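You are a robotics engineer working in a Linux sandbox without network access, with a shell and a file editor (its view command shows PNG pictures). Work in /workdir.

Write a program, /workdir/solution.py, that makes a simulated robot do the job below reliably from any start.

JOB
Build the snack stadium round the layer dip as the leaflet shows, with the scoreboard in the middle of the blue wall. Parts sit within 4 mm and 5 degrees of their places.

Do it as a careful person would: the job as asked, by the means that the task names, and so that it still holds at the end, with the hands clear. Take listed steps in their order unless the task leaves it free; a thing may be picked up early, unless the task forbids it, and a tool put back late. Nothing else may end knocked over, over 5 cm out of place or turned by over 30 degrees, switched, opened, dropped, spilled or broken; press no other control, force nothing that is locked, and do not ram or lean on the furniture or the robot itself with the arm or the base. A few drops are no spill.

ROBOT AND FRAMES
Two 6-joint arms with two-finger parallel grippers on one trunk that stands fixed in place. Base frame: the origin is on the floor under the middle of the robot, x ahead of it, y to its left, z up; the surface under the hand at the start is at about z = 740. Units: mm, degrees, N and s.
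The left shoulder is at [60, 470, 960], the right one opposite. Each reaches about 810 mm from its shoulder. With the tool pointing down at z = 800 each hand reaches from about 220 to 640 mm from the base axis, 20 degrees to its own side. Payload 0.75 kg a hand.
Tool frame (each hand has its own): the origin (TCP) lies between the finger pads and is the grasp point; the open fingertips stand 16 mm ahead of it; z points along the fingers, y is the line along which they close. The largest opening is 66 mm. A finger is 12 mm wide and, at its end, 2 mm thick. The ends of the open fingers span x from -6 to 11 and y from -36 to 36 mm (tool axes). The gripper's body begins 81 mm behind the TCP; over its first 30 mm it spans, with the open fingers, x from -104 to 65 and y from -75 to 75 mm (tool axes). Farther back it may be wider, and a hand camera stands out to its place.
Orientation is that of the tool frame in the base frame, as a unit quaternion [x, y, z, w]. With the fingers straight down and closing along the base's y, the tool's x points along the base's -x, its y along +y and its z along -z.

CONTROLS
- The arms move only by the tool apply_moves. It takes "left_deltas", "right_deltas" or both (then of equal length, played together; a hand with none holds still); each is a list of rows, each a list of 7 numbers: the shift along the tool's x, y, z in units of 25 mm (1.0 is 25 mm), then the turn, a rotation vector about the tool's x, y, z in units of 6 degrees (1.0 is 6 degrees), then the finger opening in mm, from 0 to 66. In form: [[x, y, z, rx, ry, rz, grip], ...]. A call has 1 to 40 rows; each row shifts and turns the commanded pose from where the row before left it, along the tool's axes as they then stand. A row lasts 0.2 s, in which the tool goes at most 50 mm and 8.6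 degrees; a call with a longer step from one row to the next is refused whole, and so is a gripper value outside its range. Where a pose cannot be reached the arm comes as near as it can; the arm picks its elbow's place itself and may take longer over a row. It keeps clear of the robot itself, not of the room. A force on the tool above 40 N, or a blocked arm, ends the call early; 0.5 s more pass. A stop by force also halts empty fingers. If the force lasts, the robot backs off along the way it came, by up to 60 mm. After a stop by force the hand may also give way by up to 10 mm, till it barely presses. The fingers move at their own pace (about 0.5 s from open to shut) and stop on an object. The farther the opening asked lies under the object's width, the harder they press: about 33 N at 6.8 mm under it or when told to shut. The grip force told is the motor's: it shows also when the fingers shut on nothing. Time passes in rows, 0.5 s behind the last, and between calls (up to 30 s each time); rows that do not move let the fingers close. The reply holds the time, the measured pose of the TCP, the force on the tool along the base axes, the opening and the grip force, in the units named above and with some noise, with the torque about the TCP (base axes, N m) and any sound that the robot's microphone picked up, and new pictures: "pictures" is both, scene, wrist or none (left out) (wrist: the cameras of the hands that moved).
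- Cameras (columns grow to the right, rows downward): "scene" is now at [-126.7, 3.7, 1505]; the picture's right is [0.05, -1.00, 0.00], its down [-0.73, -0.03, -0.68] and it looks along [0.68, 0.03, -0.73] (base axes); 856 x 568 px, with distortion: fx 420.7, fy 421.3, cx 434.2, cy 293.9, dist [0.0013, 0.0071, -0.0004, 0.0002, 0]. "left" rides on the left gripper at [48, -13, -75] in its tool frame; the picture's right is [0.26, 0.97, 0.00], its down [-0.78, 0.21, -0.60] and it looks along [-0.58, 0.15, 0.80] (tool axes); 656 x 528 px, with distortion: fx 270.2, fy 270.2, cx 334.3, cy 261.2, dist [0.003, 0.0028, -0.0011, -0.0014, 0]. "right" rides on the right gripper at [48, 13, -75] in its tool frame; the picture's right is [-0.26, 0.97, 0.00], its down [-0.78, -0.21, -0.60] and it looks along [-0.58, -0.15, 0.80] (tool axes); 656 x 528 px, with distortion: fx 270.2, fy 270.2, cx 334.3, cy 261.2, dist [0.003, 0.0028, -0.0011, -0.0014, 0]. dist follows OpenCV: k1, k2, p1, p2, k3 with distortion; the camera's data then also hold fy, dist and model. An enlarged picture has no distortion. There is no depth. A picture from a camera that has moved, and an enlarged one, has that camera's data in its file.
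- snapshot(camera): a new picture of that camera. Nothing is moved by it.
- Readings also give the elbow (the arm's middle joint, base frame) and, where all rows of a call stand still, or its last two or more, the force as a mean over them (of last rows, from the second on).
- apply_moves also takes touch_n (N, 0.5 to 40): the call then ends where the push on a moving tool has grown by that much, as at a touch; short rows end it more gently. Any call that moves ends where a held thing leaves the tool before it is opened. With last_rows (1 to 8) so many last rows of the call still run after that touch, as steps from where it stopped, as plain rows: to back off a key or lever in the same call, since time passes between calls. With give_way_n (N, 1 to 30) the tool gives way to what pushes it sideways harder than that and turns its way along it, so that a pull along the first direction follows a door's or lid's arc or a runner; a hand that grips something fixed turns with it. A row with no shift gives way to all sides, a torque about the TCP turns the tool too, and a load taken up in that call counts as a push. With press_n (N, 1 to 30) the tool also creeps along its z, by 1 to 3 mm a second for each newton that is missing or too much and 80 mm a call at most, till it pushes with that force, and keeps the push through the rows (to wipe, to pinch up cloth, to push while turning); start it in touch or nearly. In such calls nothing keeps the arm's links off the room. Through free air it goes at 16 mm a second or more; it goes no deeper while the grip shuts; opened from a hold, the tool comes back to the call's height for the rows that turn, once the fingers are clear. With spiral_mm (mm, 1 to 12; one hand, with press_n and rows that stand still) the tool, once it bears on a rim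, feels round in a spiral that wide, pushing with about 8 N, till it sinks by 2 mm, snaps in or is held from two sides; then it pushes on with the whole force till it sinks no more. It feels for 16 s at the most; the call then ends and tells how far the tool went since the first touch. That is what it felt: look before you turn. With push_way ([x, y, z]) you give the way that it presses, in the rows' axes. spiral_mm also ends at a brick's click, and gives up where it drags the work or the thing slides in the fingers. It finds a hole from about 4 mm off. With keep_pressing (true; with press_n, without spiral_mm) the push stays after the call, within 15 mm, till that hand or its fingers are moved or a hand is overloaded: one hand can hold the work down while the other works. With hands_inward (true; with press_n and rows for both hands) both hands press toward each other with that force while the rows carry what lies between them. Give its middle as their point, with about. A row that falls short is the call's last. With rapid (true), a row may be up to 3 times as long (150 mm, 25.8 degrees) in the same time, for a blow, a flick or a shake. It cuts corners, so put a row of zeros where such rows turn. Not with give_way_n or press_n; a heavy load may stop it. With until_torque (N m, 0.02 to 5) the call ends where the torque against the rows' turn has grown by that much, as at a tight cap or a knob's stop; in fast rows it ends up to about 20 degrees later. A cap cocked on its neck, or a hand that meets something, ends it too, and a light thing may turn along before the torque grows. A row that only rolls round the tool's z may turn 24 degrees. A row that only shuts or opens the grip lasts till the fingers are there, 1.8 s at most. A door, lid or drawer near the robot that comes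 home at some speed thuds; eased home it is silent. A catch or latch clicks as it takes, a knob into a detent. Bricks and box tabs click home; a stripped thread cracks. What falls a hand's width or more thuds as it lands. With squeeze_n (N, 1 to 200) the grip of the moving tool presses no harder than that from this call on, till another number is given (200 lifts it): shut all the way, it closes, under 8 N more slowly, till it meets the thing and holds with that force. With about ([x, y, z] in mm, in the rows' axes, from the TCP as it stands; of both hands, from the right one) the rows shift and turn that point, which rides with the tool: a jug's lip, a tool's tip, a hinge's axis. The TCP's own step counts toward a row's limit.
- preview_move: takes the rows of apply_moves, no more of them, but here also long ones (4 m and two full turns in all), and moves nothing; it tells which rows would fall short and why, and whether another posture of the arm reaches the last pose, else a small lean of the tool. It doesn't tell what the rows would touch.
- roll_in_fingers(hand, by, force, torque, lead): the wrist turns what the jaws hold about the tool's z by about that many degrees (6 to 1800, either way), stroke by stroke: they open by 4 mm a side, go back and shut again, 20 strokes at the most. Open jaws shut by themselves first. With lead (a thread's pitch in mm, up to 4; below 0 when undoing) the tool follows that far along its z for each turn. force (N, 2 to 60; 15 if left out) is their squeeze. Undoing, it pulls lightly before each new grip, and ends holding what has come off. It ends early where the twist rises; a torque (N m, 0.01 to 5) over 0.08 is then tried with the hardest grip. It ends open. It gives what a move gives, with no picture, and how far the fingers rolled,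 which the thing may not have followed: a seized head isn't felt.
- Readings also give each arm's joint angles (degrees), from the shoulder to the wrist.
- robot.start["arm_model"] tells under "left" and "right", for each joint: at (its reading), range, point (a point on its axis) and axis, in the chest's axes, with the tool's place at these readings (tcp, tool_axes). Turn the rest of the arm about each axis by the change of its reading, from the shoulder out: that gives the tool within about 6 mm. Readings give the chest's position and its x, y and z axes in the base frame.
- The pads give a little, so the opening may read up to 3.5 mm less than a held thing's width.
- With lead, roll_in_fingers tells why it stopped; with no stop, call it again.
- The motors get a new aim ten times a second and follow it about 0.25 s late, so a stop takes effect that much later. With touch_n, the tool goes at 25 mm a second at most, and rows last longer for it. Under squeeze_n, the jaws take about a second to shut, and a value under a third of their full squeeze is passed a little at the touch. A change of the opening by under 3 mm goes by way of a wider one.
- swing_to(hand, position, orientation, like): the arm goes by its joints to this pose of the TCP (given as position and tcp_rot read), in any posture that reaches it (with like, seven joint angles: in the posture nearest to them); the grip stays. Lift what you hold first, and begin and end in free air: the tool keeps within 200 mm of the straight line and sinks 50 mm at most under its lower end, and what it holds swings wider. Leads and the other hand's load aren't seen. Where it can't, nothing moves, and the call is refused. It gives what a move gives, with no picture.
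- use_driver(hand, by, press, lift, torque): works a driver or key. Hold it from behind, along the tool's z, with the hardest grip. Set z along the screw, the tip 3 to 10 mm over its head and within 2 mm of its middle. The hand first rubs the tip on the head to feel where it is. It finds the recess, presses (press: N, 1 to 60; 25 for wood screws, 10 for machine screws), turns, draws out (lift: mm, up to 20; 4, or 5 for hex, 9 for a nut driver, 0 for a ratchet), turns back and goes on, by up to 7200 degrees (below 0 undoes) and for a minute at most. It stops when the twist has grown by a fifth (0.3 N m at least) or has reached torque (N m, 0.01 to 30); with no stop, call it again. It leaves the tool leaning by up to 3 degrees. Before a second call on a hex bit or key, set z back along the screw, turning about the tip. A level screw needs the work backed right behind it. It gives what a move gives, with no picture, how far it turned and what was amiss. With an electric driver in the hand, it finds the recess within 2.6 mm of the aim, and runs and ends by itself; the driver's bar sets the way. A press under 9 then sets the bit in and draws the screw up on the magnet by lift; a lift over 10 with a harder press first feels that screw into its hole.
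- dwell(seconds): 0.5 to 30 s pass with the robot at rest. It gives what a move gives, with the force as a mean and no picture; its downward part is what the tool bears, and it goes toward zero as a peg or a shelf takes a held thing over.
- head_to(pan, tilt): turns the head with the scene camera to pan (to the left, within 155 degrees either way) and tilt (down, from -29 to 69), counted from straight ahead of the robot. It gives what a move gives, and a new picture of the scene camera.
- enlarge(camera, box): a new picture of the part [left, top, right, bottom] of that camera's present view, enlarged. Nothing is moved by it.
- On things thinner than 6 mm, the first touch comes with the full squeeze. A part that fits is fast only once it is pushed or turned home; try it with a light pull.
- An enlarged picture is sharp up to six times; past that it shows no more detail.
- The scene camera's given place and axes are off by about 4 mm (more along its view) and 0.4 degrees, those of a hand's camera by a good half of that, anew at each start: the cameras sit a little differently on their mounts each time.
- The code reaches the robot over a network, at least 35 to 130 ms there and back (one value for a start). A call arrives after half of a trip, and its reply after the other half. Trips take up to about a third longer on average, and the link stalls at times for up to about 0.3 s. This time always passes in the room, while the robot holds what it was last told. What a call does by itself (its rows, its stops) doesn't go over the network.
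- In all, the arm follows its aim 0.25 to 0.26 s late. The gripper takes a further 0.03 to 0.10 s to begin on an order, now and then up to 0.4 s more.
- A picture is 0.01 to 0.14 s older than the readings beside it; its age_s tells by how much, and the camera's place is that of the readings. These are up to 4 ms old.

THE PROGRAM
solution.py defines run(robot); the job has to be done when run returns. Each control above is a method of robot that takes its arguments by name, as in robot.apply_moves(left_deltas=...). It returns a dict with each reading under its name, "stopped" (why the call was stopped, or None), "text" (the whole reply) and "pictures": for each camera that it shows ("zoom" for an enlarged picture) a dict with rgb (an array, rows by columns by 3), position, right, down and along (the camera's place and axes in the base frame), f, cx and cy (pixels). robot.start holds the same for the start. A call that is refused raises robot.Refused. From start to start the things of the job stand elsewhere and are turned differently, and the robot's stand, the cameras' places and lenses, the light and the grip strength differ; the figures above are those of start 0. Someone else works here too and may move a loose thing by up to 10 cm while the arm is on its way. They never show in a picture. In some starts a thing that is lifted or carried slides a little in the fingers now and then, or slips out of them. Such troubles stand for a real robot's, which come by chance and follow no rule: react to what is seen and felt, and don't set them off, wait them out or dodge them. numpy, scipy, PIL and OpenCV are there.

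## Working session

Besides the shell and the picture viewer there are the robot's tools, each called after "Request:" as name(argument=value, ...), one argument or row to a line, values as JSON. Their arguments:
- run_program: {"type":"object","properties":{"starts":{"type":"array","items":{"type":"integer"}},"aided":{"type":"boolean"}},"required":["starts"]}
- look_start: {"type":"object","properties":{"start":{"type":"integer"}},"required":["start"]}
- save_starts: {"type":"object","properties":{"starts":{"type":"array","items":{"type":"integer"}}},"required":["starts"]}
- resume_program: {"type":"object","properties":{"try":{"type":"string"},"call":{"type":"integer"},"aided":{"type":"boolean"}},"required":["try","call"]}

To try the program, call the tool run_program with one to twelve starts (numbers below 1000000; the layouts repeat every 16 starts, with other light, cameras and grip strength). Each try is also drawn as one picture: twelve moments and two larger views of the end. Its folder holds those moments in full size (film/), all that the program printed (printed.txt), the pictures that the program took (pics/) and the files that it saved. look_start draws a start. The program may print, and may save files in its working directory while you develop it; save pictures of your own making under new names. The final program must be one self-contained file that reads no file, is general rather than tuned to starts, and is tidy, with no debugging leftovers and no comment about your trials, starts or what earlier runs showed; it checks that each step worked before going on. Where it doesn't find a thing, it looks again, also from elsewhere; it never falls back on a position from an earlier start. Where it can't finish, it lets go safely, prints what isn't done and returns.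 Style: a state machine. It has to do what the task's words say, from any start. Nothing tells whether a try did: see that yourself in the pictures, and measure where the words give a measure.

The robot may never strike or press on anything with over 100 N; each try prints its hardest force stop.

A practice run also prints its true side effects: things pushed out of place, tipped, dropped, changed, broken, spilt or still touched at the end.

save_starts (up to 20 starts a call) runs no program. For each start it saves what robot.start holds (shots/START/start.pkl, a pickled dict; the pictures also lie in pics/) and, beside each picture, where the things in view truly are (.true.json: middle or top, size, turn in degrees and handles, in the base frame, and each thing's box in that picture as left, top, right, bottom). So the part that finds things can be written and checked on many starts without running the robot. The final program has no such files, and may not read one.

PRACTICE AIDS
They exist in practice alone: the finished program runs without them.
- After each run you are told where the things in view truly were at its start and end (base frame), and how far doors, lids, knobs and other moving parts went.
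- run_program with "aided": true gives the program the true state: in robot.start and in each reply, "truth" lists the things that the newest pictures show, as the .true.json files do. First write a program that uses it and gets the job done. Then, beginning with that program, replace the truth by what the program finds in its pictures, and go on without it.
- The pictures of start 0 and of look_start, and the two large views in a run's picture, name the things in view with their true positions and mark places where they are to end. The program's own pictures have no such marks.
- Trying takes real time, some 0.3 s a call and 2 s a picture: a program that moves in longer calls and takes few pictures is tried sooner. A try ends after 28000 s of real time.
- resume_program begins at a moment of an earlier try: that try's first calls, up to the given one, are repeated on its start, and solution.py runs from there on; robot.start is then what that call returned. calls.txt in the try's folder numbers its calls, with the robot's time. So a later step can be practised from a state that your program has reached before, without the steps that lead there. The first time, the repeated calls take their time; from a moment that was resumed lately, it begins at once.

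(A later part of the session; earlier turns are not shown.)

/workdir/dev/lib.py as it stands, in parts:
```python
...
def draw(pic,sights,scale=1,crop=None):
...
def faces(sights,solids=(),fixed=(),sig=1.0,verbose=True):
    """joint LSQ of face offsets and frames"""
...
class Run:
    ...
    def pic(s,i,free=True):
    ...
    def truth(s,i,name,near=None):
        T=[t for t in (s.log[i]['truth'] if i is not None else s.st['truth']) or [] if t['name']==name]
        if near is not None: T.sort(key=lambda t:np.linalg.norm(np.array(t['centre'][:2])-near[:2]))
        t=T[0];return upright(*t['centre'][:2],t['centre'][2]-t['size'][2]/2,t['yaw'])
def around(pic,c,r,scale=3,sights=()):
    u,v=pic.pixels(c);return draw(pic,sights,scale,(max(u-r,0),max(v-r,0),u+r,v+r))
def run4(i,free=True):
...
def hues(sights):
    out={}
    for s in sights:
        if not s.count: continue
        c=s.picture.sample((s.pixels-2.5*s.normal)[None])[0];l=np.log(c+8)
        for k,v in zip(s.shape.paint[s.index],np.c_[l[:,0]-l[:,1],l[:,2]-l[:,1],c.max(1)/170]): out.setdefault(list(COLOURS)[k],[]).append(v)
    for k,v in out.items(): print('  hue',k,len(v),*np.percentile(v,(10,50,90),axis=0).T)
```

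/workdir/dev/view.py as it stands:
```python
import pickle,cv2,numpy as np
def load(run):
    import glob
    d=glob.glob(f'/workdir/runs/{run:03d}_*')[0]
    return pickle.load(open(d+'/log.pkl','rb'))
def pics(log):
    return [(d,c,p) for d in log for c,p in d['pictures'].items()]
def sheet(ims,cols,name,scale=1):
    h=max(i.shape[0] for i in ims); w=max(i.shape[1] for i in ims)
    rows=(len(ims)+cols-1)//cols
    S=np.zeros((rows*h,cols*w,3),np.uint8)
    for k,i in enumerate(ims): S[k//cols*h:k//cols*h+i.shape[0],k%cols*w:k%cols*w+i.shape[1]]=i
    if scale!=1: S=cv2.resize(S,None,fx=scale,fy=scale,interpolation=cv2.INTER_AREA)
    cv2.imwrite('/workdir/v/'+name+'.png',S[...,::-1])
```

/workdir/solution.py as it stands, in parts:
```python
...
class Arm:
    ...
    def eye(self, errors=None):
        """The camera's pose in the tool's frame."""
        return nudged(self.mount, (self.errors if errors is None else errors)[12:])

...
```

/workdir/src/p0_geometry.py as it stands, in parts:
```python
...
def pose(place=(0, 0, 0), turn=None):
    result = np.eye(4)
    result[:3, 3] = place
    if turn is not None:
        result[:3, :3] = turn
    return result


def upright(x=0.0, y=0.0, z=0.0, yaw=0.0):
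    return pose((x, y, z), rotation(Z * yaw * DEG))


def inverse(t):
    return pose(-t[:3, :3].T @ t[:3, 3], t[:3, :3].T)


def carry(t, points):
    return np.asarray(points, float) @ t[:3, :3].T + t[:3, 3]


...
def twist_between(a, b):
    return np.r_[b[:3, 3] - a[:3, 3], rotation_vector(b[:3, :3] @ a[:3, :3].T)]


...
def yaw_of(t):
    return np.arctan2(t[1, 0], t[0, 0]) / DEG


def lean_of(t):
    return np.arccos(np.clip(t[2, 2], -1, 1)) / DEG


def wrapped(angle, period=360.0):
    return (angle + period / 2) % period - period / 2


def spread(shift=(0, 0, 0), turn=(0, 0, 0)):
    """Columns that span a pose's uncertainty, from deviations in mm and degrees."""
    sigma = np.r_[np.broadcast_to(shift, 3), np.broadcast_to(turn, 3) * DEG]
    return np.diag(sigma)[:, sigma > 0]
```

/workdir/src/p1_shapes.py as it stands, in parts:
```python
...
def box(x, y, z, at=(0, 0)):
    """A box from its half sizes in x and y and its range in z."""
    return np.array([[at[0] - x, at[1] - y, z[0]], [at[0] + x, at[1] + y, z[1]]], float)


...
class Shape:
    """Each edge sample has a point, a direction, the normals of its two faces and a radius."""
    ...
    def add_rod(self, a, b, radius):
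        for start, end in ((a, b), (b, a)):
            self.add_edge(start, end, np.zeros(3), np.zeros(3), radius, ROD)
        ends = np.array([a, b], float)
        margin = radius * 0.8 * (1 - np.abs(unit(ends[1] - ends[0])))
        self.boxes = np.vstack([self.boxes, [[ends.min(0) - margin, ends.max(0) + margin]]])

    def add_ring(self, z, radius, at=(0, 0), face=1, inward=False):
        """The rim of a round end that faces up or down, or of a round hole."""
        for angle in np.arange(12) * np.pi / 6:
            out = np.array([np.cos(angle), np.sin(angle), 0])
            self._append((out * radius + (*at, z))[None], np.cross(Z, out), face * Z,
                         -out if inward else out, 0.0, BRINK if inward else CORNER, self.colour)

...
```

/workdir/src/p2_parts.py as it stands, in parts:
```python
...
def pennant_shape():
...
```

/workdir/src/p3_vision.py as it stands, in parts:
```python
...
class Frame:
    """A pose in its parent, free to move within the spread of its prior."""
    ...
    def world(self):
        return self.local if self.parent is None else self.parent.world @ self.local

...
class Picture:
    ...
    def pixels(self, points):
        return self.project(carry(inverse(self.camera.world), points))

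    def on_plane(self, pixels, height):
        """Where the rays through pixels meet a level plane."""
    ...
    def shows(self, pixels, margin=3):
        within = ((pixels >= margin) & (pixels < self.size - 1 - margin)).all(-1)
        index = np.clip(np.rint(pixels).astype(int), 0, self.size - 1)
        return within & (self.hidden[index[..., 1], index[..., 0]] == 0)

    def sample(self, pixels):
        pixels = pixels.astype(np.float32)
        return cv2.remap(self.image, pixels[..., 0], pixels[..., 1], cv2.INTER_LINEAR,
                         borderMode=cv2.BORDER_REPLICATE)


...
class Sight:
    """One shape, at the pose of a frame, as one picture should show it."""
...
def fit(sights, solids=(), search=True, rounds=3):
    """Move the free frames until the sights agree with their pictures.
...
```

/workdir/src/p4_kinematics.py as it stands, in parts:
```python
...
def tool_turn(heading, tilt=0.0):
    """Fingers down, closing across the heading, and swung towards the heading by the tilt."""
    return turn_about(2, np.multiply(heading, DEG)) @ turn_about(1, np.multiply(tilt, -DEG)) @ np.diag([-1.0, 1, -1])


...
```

View /workdir/v/a.png

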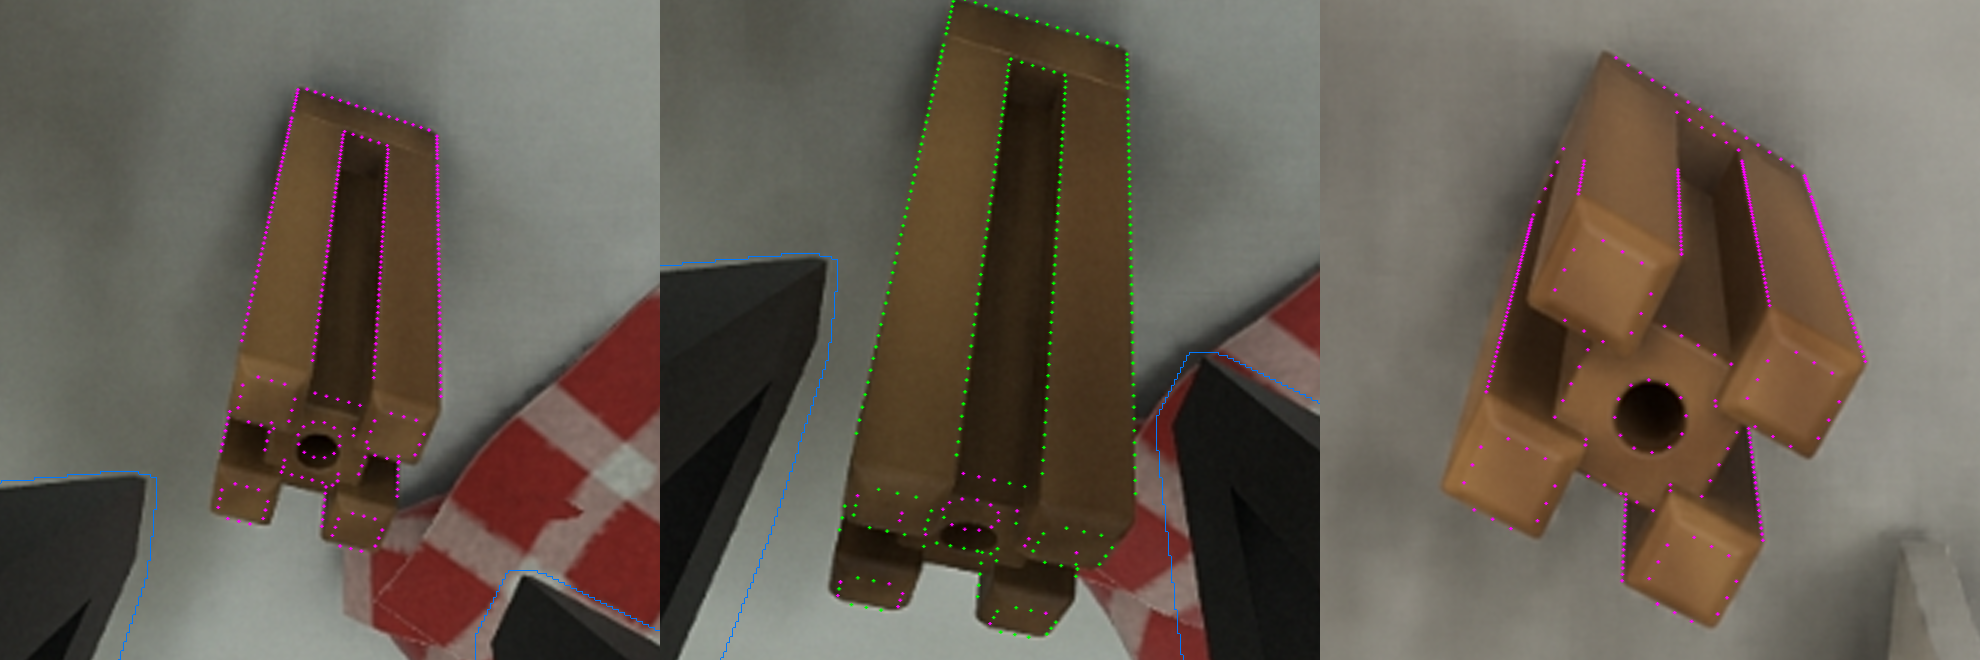

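```bash
cd /workdir/dev; cat > b5.py <<'E'
from lib import *
def goal_shape():
    shape = Shape("yellow", [box(6, 6, (0, 24))], step=1.5)
    shape.add_rod((0, 0, 25), (0, 0, 70), 4.0)
    shape.add_rod((0, -24, 74), (0, 24, 74), 3.5)
    for s in (-1, 1):
        shape.add_rod((0, s * 27.5, 78), (0, s * 27.5, 125), 3.5)
        shape.add_ring(125, 3.5, at=(0, s * 27.5))
    return shape
S=goal_shape();r=Run(7,12)
f=Frame(r.truth(None,'goal post'),spread((3,3,.3),(1.5,1.5,3)))
sg=[Sight(r.pic(i),S,f,most=600) for i in (35,37,36)]
f2=Frame(upright(320,177,745,-88),spread((3,3,.3),(1.5,1.5,3)));s2=[Sight(run4(i),S,f2,most=600) for i in (30,27)]
fit(sg,rounds=4);fit(s2,rounds=4);print(f.world[:3,3],yaw_of(f.world),f2.world[:3,3],yaw_of(f2.world),[s.agreement for s in sg+s2])
hues(sg[:2]);hues(s2);hues(sg[2:])
faces(sg+s2,fixed=[('z',0.0)])
ims=[around(s.picture,carry(s.frame.world,(0,0,70)),160,2,sg+s2) for s in sg[:1]+s2[:1]]
P=pennant_shape()
f3=Frame(upright(487,162,744,-87)@pose((-21.5,0,0)),spread((3,3,.3),(2,2,8)));s3=[Sight(run4(i),P,f3,most=600) for i in (32,34,28)]
fit(s3,rounds=4);print(f3.world[:3,3],yaw_of(f3.world),lean_of(f3.world),[s.agreement for s in s3]);hues(s3);faces(s3,fixed=[('z',0.0)])
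ims+=[around(s.picture,carry(s.frame.world,(20,0,70)),160,2,s3) for s in s3[:2]]
p=run4(42);c=p.on_plane(np.array([[300+72/2.5,90+618/2.5],[300+718/2.5,90+437/2.5]]),784);print(c,np.linalg.norm(c[0]-c[1]))
c=p.on_plane(np.array([[300+97/2.5,90+355/2.5],[300+620/2.5,90+36/2.5]]),740);print(c,np.linalg.norm(c[0]-c[1]))
sheet(ims,3,'a')
E
python3 b5.py
```

```text
[395.61 181.92 745.09] -91.21222081333681 [319.73 175.19 745.36] -87.5049809254969 [np.float64(0.7401243277949885), np.float64(0.7089939018327973), np.float64(0.5569178775312636), np.float64(0.597628471365402), np.float64(0.4697196319999817)]
  hue yellow 523 [0.19 0.23 0.3 ] [-1.61 -1.23 -0.43] [0.43 0.65 0.92]
  hue yellow 354 [0.02 0.22 0.3 ] [-1.4  -0.93 -0.03] [0.54 0.9  1.12]
  hue yellow 183 [0.2  0.23 0.31] [-1.55 -1.1  -0.34] [0.42 0.78 0.98]
support 0.7259863087690296
   ('yellow', 'o', -20.32) -> -21.45 +- 0.2 n 14
   ('yellow', 'o', -10.25) -> -11.25 +- 0.14 n 14
   ('yellow', 'o', 17.25) -> 16.88 +- 0.15 n 13
   ('yellow', 'o', 27.32) -> 27.37 +- 0.19 n 14
   ('yellow', 'rod', 3.5) -> 2.96 +- 0.02 n 510
   ('yellow', 'rod', 4.0) -> 4.15 +- 0.04 n 162
   ('yellow', 'rodposy', 27.5) -> 28.24 +- 0.13 n 298
   ('yellow', 'rodposz', 74.0) -> 73.89 +- 0.32 n 212
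   ('yellow', 'x', 3.5) -> 2.82 +- 0.13 n 12
   ('yellow', 'x', 6.0) -> 6.05 +- 0.06 n 233
   ('yellow', 'y', -24.0) -> -25.07 +- 0.25 n 7
   ('yellow', 'y', 6.0) -> 6.14 +- 0.07 n 229
   ('yellow', 'y', 31.0) -> 30.99 +- 0.26 n 7
   ('yellow', 'z', 24.0) -> 25.65 +- 0.32 n 99
   ('yellow', 'z', 125.0) -> 123.19 +- 0.38 n 81
[486.31 184.06 744.09] -89.3983328918934 0.808902741327767 [np.float64(0.7248909632735028), np.float64(0.6482104199358818), np.float64(0.7376441449441941)]
  hue walnut 299 [0.25 0.29 0.32] [-0.38 -0.32 -0.23] [0.49 0.59 0.7 ]
  hue orange 131 [0.65 0.67 0.68] [-0.86 -0.8  -0.72] [0.76 0.82 0.91]
support 0.7536348090177618
   ('walnut', 'o', -65.79) -> -64.12 +- 0.68 n 58
   ('walnut', 'o', 2.5) -> 2.44 +- 0.07 n 33
   ('walnut', 'o', 90.25) -> 91.69 +- 0.59 n 58
   ('walnut', 'rod', 2.5) -> 2.41 +- 0.03 n 249
   ('walnut', 'x', -2.5) -> -2.92 +- 0.18 n 15
   ('walnut', 'x', 2.5) -> 2.45 +- 0.13 n 9
   ('walnut', 'y', 0.0) -> 0.95 +- 0.29 n 131
   ('walnut', 'y', 2.5) -> 2.38 +- 0.13 n 8
   ('walnut', 'z', 95.0) -> 95.71 +- 0.61 n 36
[[717.61  73.   784.  ]
 [700.3  161.58 784.  ]] 90.26275669458819
[[709.21  75.93 740.  ]
 [676.43 153.76 740.  ]] 84.4468462604962
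```

View /workdir/v/a.png

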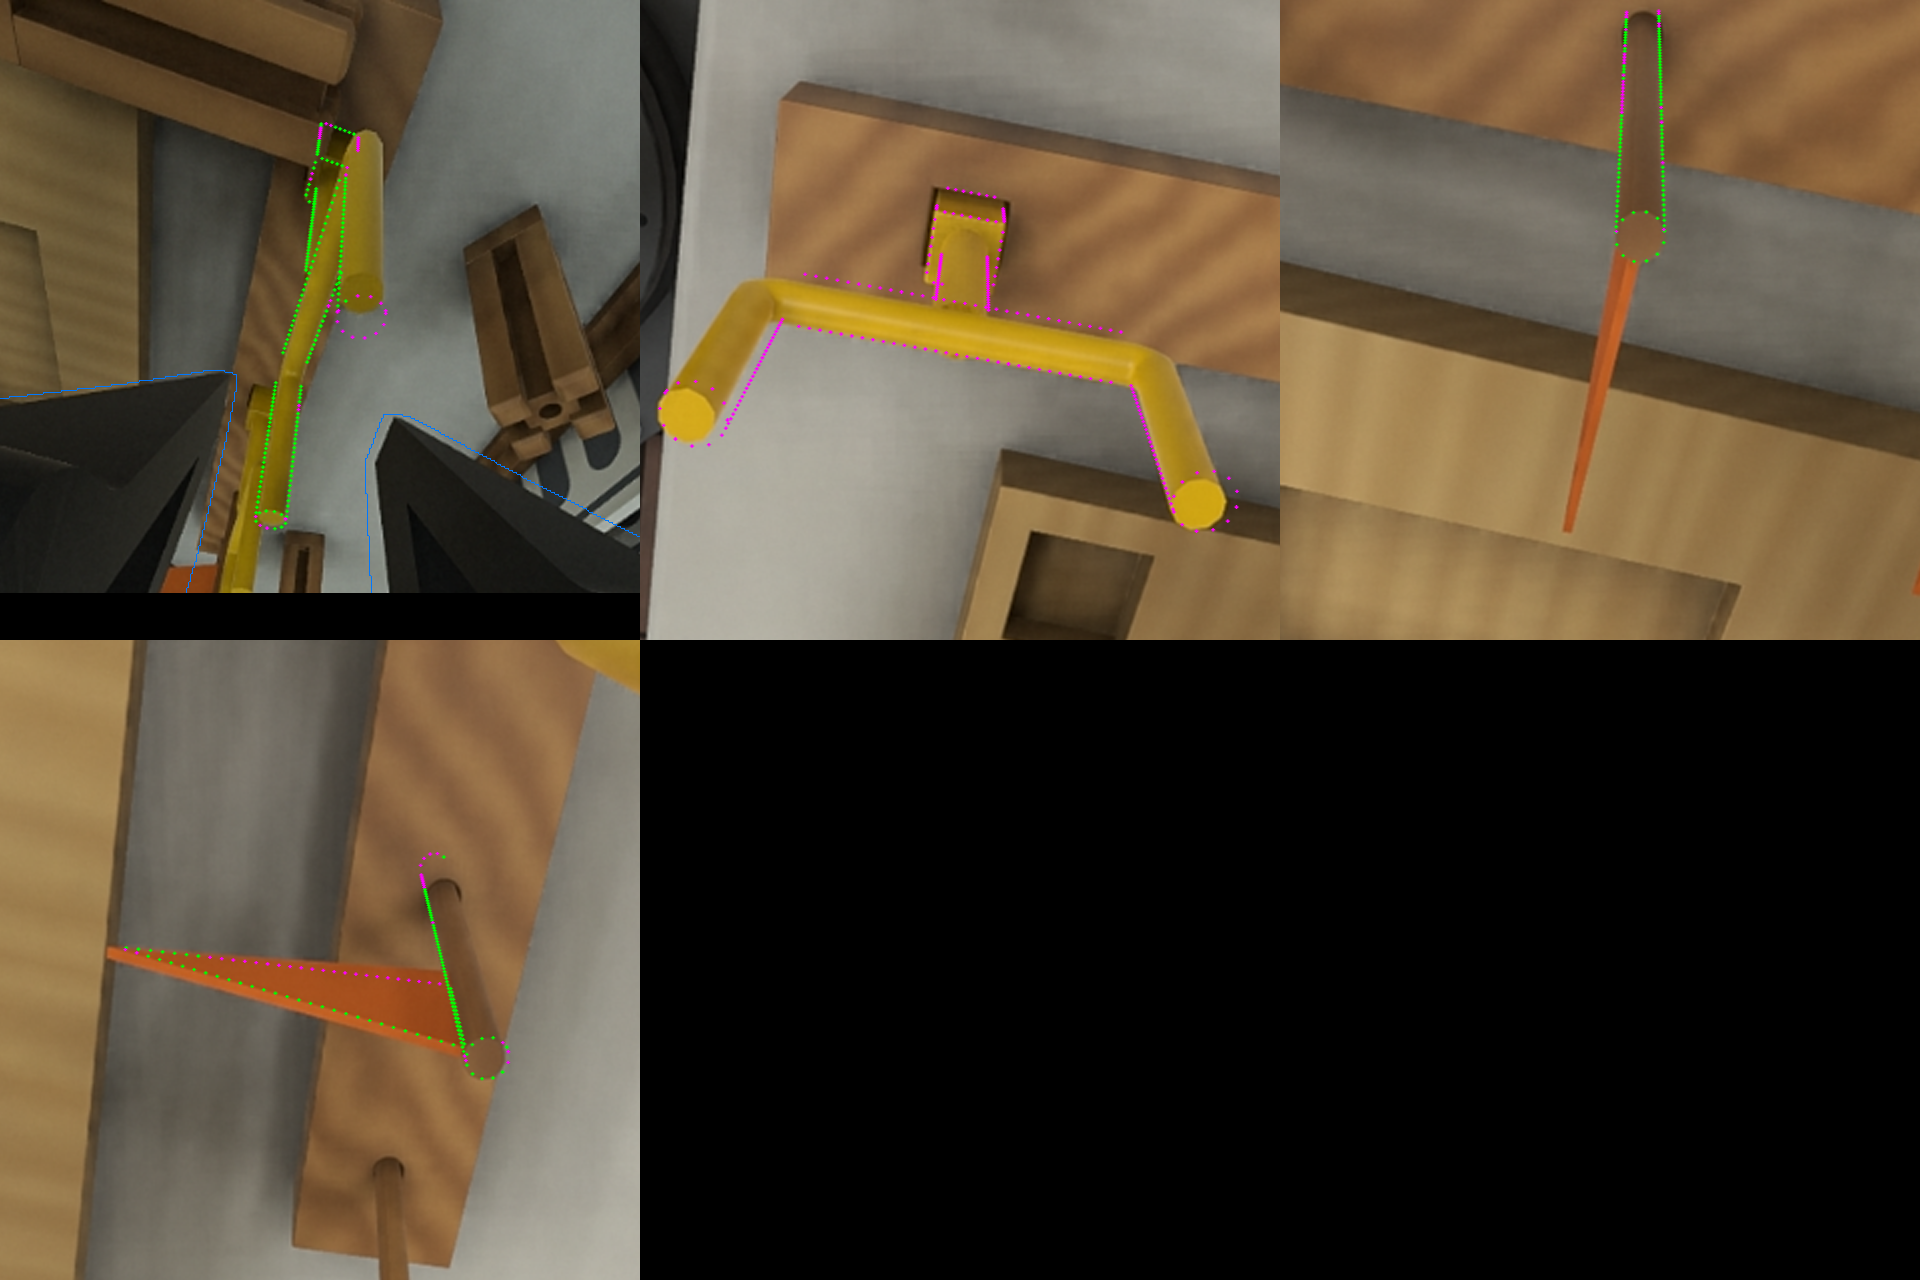

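```bash
cd /workdir/dev; sed -i 's/margin = radius \* 0.8/margin = radius * 0.7/' ../src/p1_shapes.py; cat > b6.py <<'E'
from lib import *
p=run4(42)
px=lambda u,v:np.array([300+(u-800+.5)/2.5-.5,90+(v+.5)/2.5-.5])
obs=[((-1,-1,0),(897,355)),((1,-1,0),(1420,36)),((-1,-1,1),(872,618)),((1,-1,1),(1450,343)),((1,1,1),(1518,437)),((-1,1,1),(951,680)),((-1,-1,2),(893,413)),((1,-1,2),(1428,103)),((1,1,2),(1492,207)),((1,1,0),(1466,111)),((1,3,0),(1451,113))]
def f(x):
    T=upright(x[0],x[1],740,x[2]);r=[]
    for (a,b,c),o in obs:
        r.append(p.pixels(carry(T,(a*x[3],x[7] if b==3 else b*x[4],(0,x[5],x[6])[c])))-px(*o))
    return np.concatenate(r)
for yaw in (110,-70):
  for sy in (1,-1):
    r=least_squares(f,[700,115,yaw,42,8*sy,44,12,4*sy]);print(r.x,r.fun.std())
def goal_shape():
    shape = Shape("yellow", [box(6, 6, (0, 26))], step=1.5)
    shape.add_rod((0, 0, 27), (0, 0, 70), 4.0)
    shape.add_rod((0, -24, 75), (0, 24, 75), 3)
    for s in (-1, 1):
        shape.add_rod((0, s * 28, 79), (0, s * 28, 125), 3)
        shape.add_ring(125, 3, at=(0, s * 28))
    return shape
S=goal_shape();r=Run(7,12)
f2=Frame(upright(320,177,745,-88),spread((3,3,.3),(1.5,1.5,3)));s2=[Sight(run4(i),S,f2,most=600) for i in (30,27,31)]
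fit(s2,rounds=4);print(f2.world[:3,3],[s.agreement for s in s2])
faces(s2,fixed=[('z',0.0)])
sg=[]
for i in (41,43,45):
    pic=r.pic(i);G=pose((0,0,78),tool_turn(90,20))
    if not sg: h=Frame(inverse(G),spread(3,3))
    f=Frame(np.eye(4),None,h);pic.camera=Frame(r.A['left'].eye);pic.hand=None
    sg.append(Sight(pic,S,f,most=600))
    break
fit(sg,rounds=4);print(twist_between(h.prior,h.local),sg[0].agreement);faces(sg,fixed=[('z',0.0)])
sheet([draw(s.picture,sg+s2,1.3) for s in sg+s2[:1]],2,'a')
E
python3 b6.py
```

```text
[699.5  118.37 113.19  41.67  -8.34  51.94  13.83  -4.67] 2.3844719121719256
[699.5  118.37 113.19  41.67  -8.34  51.94  13.83  -4.67] 2.3844719138543105
[699.5  118.37 -66.81 -41.67   8.34  51.94  13.83   4.67] 2.384471912616583
[699.5  118.37 -66.81 -41.67   8.34  51.94  13.83   4.67] 2.384471912416815
[318.49 175.45 745.18] [np.float64(0.8337557129230198), np.float64(0.6873873454673132), np.float64(0.6947241773413848)]
support 0.8294794761440392
   ('yellow', 'o', -21.25) -> -21.79 +- 0.15 n 6
   ('yellow', 'o', -11.0) -> -11.34 +- 0.13 n 6
   ('yellow', 'o', 17.0) -> 17.16 +- 0.14 n 6
   ('yellow', 'o', 27.25) -> 27.69 +- 0.17 n 6
   ('yellow', 'rod', 3.0) -> 2.94 +- 0.02 n 304
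   ('yellow', 'rod', 4.0) -> 4.04 +- 0.05 n 104
   ('yellow', 'rodposy', 28.0) -> 28.54 +- 0.12 n 208
   ('yellow', 'rodposz', 75.0) -> 74.74 +- 0.46 n 96
   ('yellow', 'x', 3.0) -> 2.91 +- 0.12 n 6
   ('yellow', 'x', 6.0) -> 5.91 +- 0.07 n 160
   ('yellow', 'y', -25.0) -> -25.53 +- 0.21 n 3
   ('yellow', 'y', 6.0) -> 6.14 +- 0.06 n 152
   ('yellow', 'y', 31.0) -> 31.5 +- 0.21 n 3
   ('yellow', 'z', 26.0) -> 28.17 +- 0.53 n 62
   ('yellow', 'z', 125.0) -> 122.37 +- 0.5 n 36
[-2.21 -0.   -1.9   0.01  0.02  0.01] 0.8077217883457194
support 0.8296194647664115
   ('yellow', 'rod', 3.0) -> 3.12 +- 0.22 n 9
   ('yellow', 'rod', 4.0) -> 4.12 +- 0.13 n 29
   ('yellow', 'rodposy', 28.0) -> 28.27 +- 0.89 n 4
   ('yellow', 'rodposz', 75.0) -> 74.83 +- 0.93 n 5
   ('yellow', 'x', 6.0) -> 6.07 +- 0.13 n 66
   ('yellow', 'y', 6.0) -> 5.54 +- 0.33 n 63
   ('yellow', 'z', 26.0) -> 26.95 +- 0.67 n 23
```

View /workdir/v/a.png

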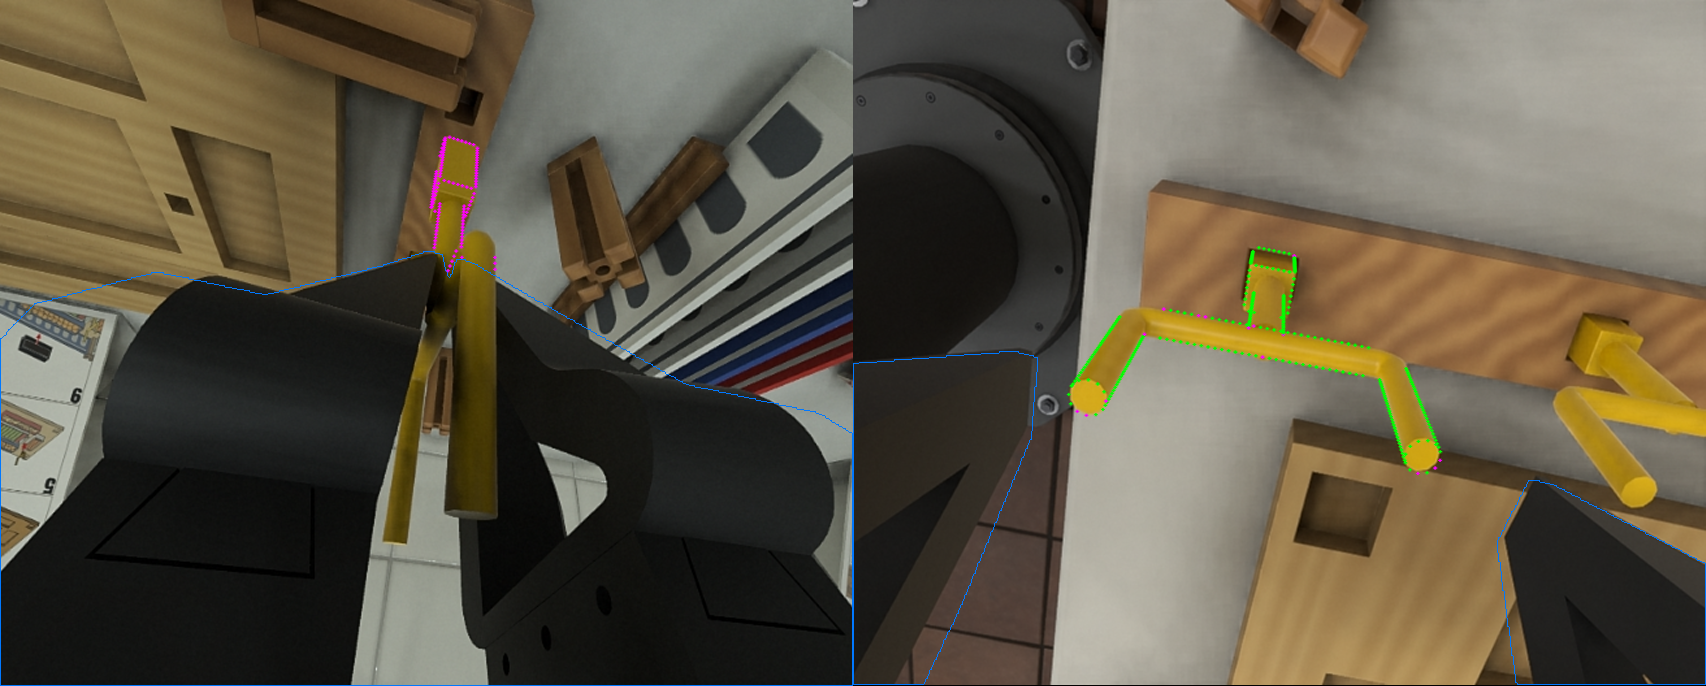

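```bash
cd /workdir/dev; cat > b7.py <<'E'
from lib import *
r=Run(7,0)
st,log=load(2);P=pics(log);print([(i,c,d.get('tag')) for i,(d,c,p) in enumerate(P)])
def z2(i):
    p=Picture(P[i][2],r.white);p.camera=Frame(r.ex['scene']@pose(turn=(inverse(r.ex['scene'])@r.fix@p.told)[:3,:3]),spread(0,.03));return p
Z2=[z2(i) for i in range(len(P)) if P[i][1]=='zoom']
sheet([p.rgb for p in Z2[5:]],4,'a',.6)
S=Shape("black", [box(42, 8, (0, 52))], [box(50, 4, (-1, 14))], step=1.5)
f=Frame(upright(699.5,118.4,740,113),spread((3,3,0),(0,0,3)))
sg=[Sight(run4(42),S,f,most=600)]+[Sight(p,S,f,most=600) for p in Z2 if p.shows(p.pixels(f.world[:3,3]))]+[Sight(r.pic(i),S,f) for i in range(5,12)]
fit(sg,rounds=4);print(f.world[:3,3],yaw_of(f.world),[(s.count,round(s.agreement,2)) for s in sg]);hues(sg)
faces(sg,fixed=[('z',0.0)])
sheet([around(s.picture,carry(f.world,(0,0,25)),200,1.5,sg) for s in sg[:3] if s.count],3,'b')
E
python3 b7.py
```

```text
Traceback (most recent call last):
  File "/workdir/dev/b7.py", line 3, in <module>
    st,log=load(2);P=pics(log);print([(i,c,d.get('tag')) for i,(d,c,p) in enumerate(P)])
           ~~~~^^^
  File "/workdir/dev/view.py", line 5, in load
    return pickle.load(open(d+'/log.pkl','rb'))
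                       ~~~~^^^^^^^^^^^^^^^^^^^
FileNotFoundError: [Errno 2] No such file or directory: '/workdir/runs/002_start0/log.pkl'
```

View /workdir/v/a.png

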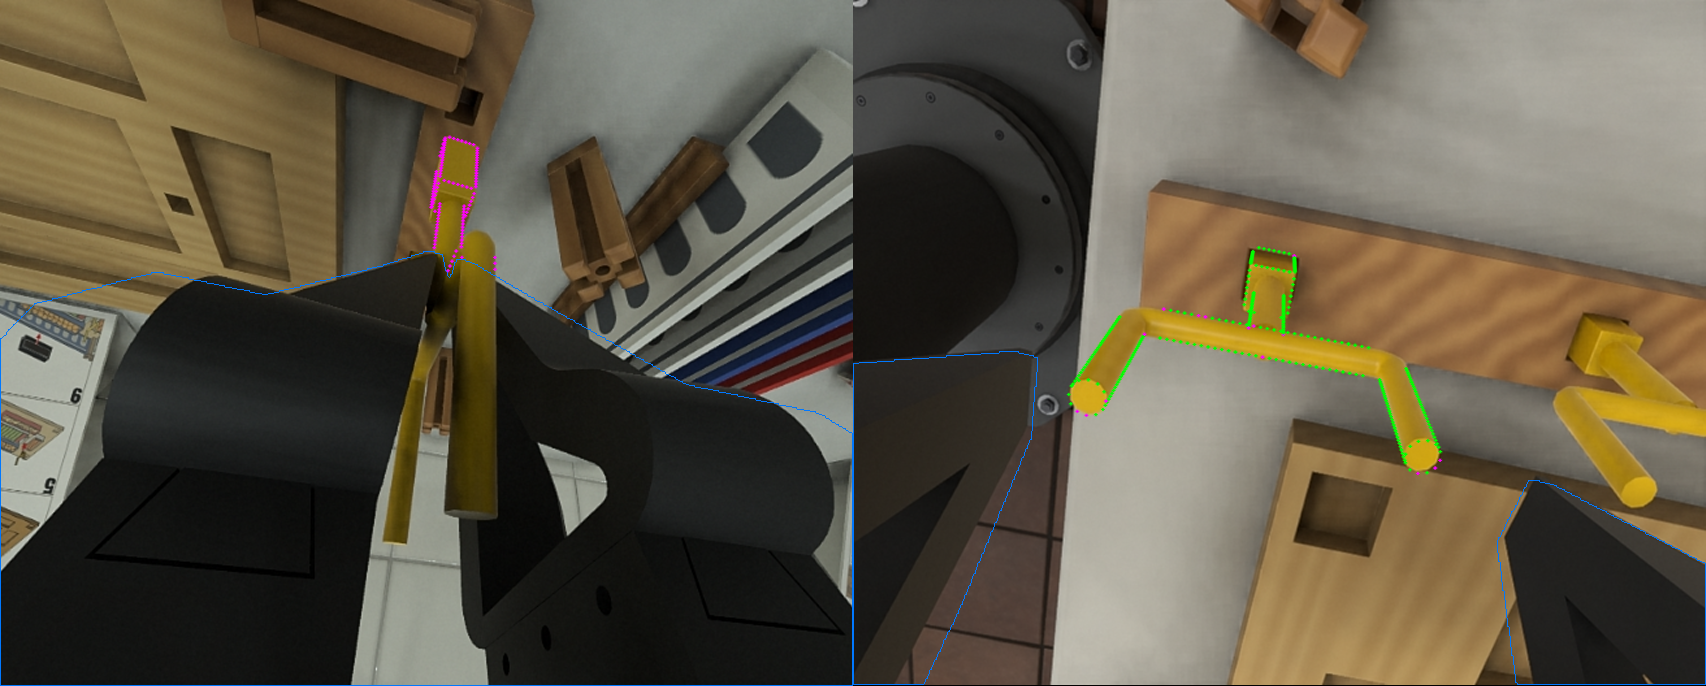

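View /workdir/v/b.png

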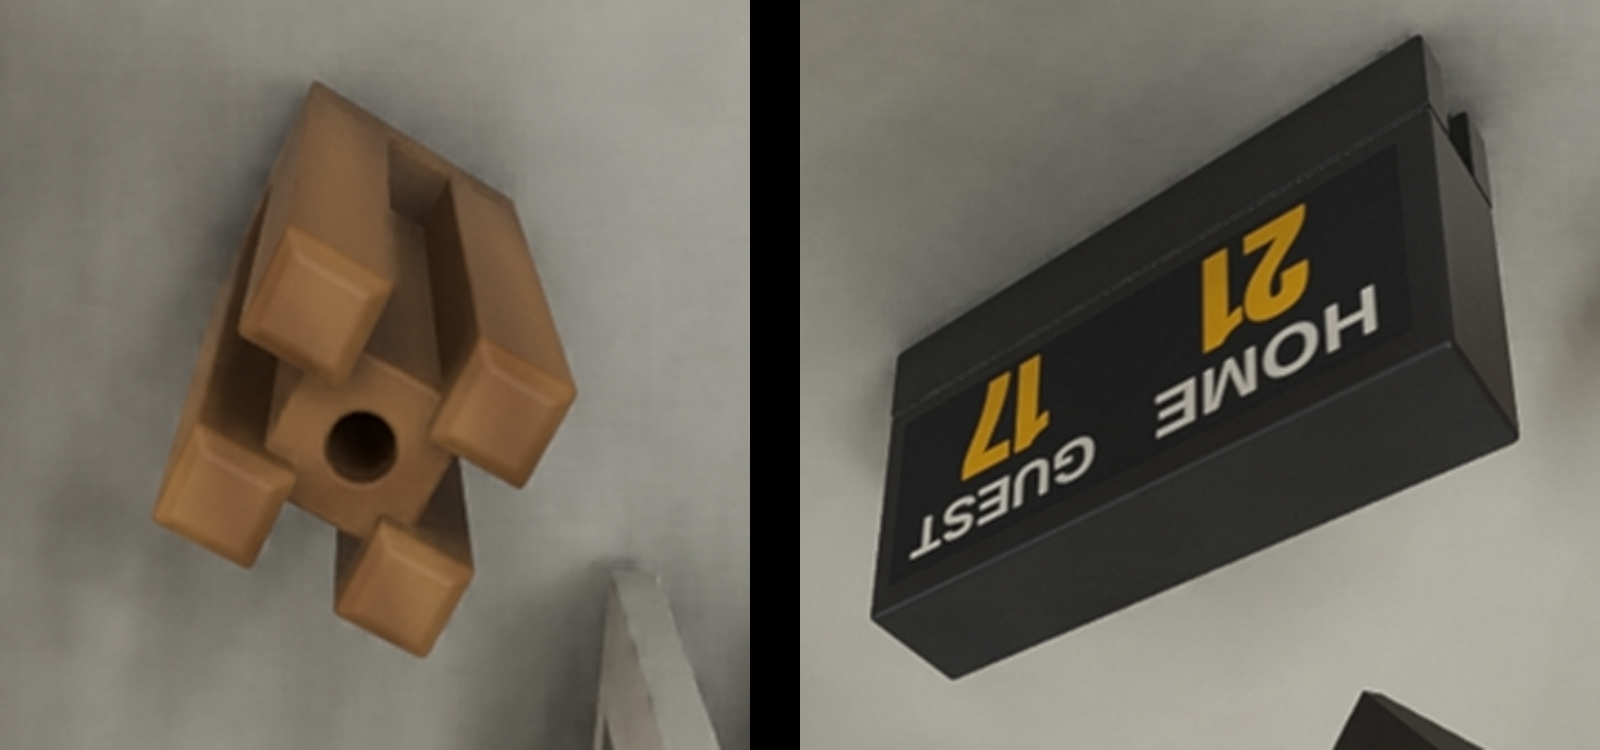

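```bash
cd /workdir/dev; cat > b7.py <<'E'
from lib import *
r=Run(7,0)
S=Shape("black", [box(42, 8, (0, 52))], [box(50, 4, (-1, 14))], step=1.5)
f=Frame(upright(699.5,118.4,740,113),spread((3,3,0),(0,0,3)))
sg=[Sight(run4(42),S,f,most=600)]+[Sight(r.pic(i),S,f) for i in (1,4,5,6,7,8,9,10,11)]
fit(sg,rounds=4);print(f.world[:3,3],yaw_of(f.world),[(s.count,round(s.agreement,2)) for s in sg]);hues(sg)
faces(sg,fixed=[('z',0.0)])
sg=[s for s in sg if s.count]
sheet([around(s.picture,carry(f.world,(0,0,25)),k,300//k,sg) for s,k in zip(sg,(150,50,50))],3,'b')
E
python3 b7.py
```

```text
[698.63 118.52 740.  ] 113.28857042565265 [(291, np.float64(0.64)), (260, np.float64(0.92)), (260, np.float64(0.83)), (0, 0.0), (253, np.float64(0.95)), (0, 0.0), (256, np.float64(0.86)), (0, 0.0), (54, np.float64(0.96)), (178, np.float64(0.81))]
  hue black 1552 [-0.02 -0.    0.03] [-0.02  0.02  0.04] [0.19 0.25 0.4 ]
support 0.9239026447379184
   ('black', 'x', 42.0) -> 41.84 +- 0.06 n 672
   ('black', 'y', 8.0) -> 9.2 +- 0.04 n 1428
   ('black', 'z', 52.0) -> 50.6 +- 0.1 n 678
```

```bash
cd /workdir/dev; cat > b8.py <<'E'
from lib import *
r=Run(7,3);r1=Run(7,2);r5=Run(7,5)
ims=[r.pic(i).rgb for i in (19,29,51,61)]+[r1.pic(i).rgb for i in (19,31)]+[r1.pic(32).rgb[:528,100:756],r5.pic(19).rgb,r5.pic(27).rgb]
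sheet(ims,3,'a')
E
python3 b8.py
```

```text
(no output)
```

View /workdir/v/a.png

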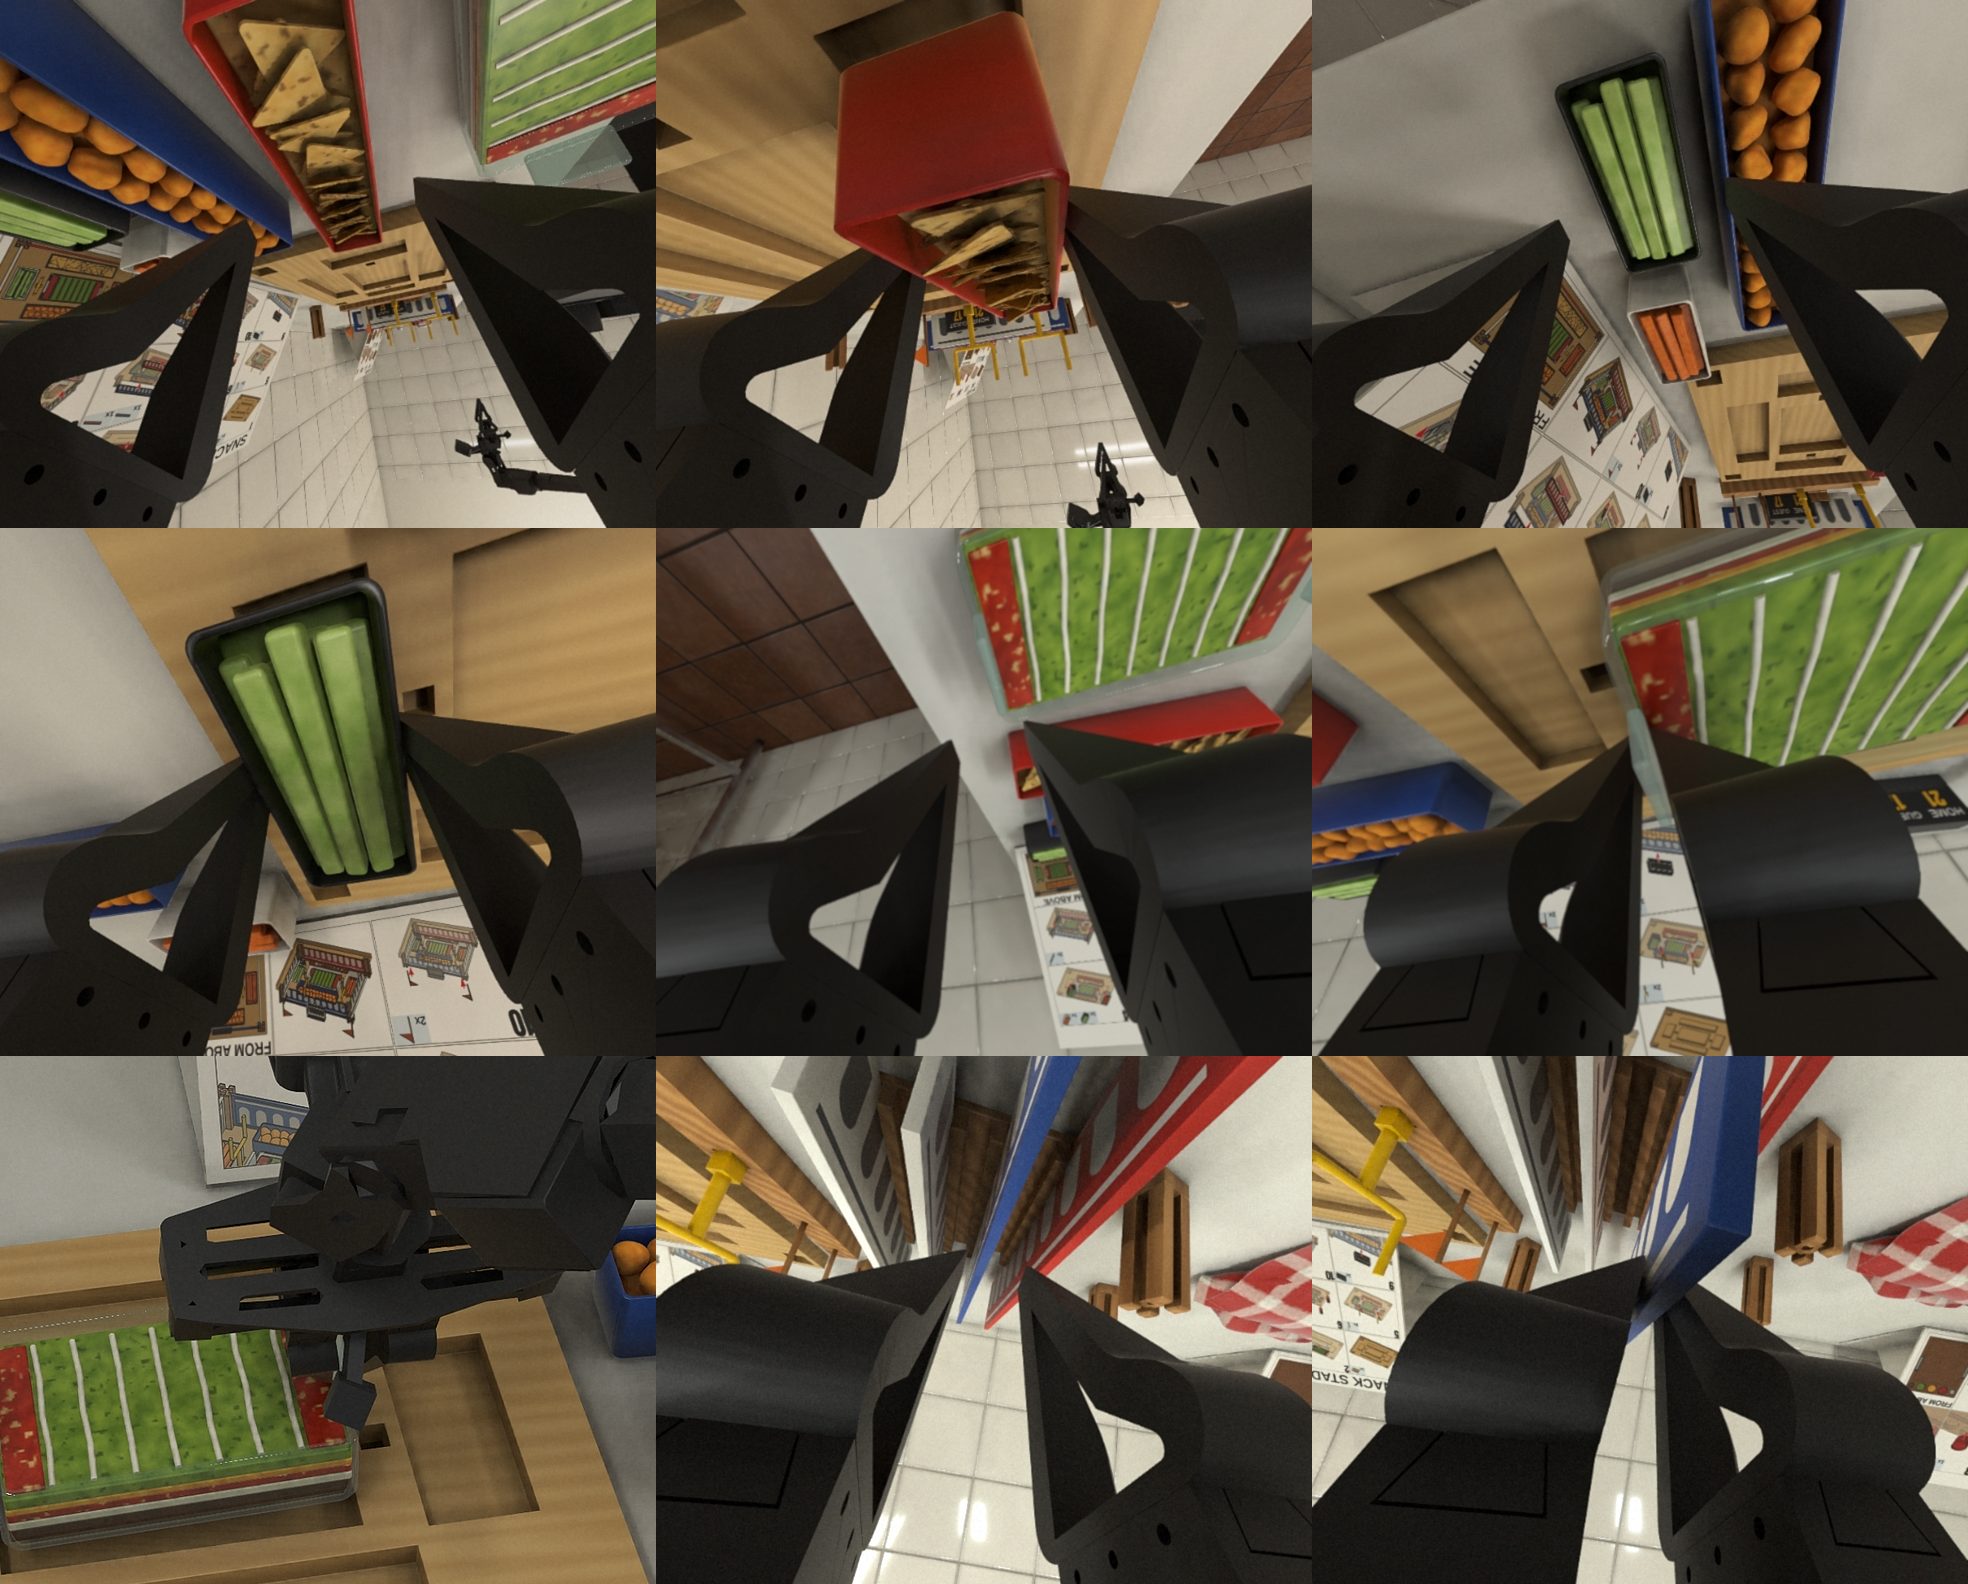

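```bash
cd /workdir/dev; cat > b9.py <<'E'
from lib import *
r=Run(7,3);ims=[]
for name,col,half,idx in (('red snack tray','red',95,(3,19,20)),('black snack tray','black',50,(3,51,52,53)),('white snack tray','white',50,(3,2,51)),('blue snack tray','blue',95,(3,19,35,36))):
    S=Shape(col,[box(half,23,(0,42))],[box(half-2.5,20.5,(34,50))],radius=1.2,corner=4.0)
    f=Frame(r.truth(None,name),spread((2,2,0),(0,0,2)));sg=[Sight(r.pic(i),S,f,most=500) for i in idx]
    fit(sg,rounds=4);print(name,twist_between(f.prior,f.world)*[1,1,1,57,57,57],[(s.count,round(s.agreement,2)) for s in sg]);hues(sg);faces(sg,fixed=[('z',0.0)])
    if col in('red','black'): ims+=[around(sg[0].picture,carry(f.world,(0,0,20)),150,2,sg),around(sg[1].picture,carry(f.world,(0,0,20)),150,2,sg)]
r=Run(7,2);T=r.truth(None,'layer dip dish')
def rect(p,T,o,a,b,na,nb,k=4):
    g=np.array(o)+np.arange(na*k)[None,:,None]/k*np.array(a)+np.arange(nb*k)[:,None,None]/k*np.array(b)
    return np.clip(p.sample(p.pixels(carry(T,g))),0,255).astype(np.uint8)
T=T@upright(yaw=180) if abs(wrapped(yaw_of(T)+90))>90 else T
for i in (3,19):
    p=r.pic(i);ims.append(np.vstack([rect(p,T,(-80,50,38),X,-Y,160,100),rect(p,T,(-80,-42,45),X,-Z,160,50)]))
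sheet(ims,3,'a')
E
python3 b9.py
```

```text
red snack tray [-2.17 -0.36  0.    0.    0.   -0.06] [(273, np.float64(0.76)), (115, np.float64(0.91)), (204, np.float64(0.72))]
  hue red 592 [0.34 0.99 1.32] [-0.29 -0.14 -0.01] [0.46 0.71 0.82]
support 0.8735355660783188
   ('red', 'x', 95.0) -> 95.05 +- 0.12 n 81
   ('red', 'y', 23.0) -> 23.31 +- 0.04 n 526
   ('red', 'z', 42.0) -> 40.32 +- 0.09 n 425
black snack tray [-2.28 -0.53  0.    0.    0.   -0.05] [(165, np.float64(0.61)), (100, np.float64(0.83)), (155, np.float64(0.6)), (92, np.float64(0.95))]
  hue black 512 [-0.04 -0.01  0.43] [-0.79 -0.    0.09] [0.13 0.22 0.8 ]
support 0.7663435142577755
   ('black', 'x', 50.0) -> 49.82 +- 0.07 n 169
   ('black', 'y', 23.0) -> 23.2 +- 0.05 n 373
   ('black', 'z', 42.0) -> 41.07 +- 0.28 n 382
white snack tray [-2.22 -1.16  0.    0.    0.   -0.59] [(165, np.float64(0.75)), (165, np.float64(0.78)), (102, np.float64(0.64))]
  hue white 432 [-0.01  0.01  0.04] [-0.03 -0.    0.02] [0.43 0.62 0.97]
support 0.7847655981595769
   ('white', 'x', 50.0) -> 50.26 +- 0.1 n 171
   ('white', 'y', 23.0) -> 22.6 +- 0.09 n 305
   ('white', 'z', 42.0) -> 40.95 +- 0.2 n 272
blue snack tray [-1.62 -0.12  0.    0.    0.   -0.45] [(273, np.float64(0.56)), (185, np.float64(0.71)), (87, np.float64(0.84)), (175, np.float64(0.71))]
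  hue blue 720 [-0.44 -0.27 -0.01] [0.14 0.58 0.67] [0.3  0.52 0.66]
support 0.7548371601501769
   ('blue', 'x', 95.0) -> 94.93 +- 0.14 n 110
   ('blue', 'y', 23.0) -> 23.24 +- 0.05 n 640
   ('blue', 'z', 42.0) -> 40.32 +- 0.1 n 492
```

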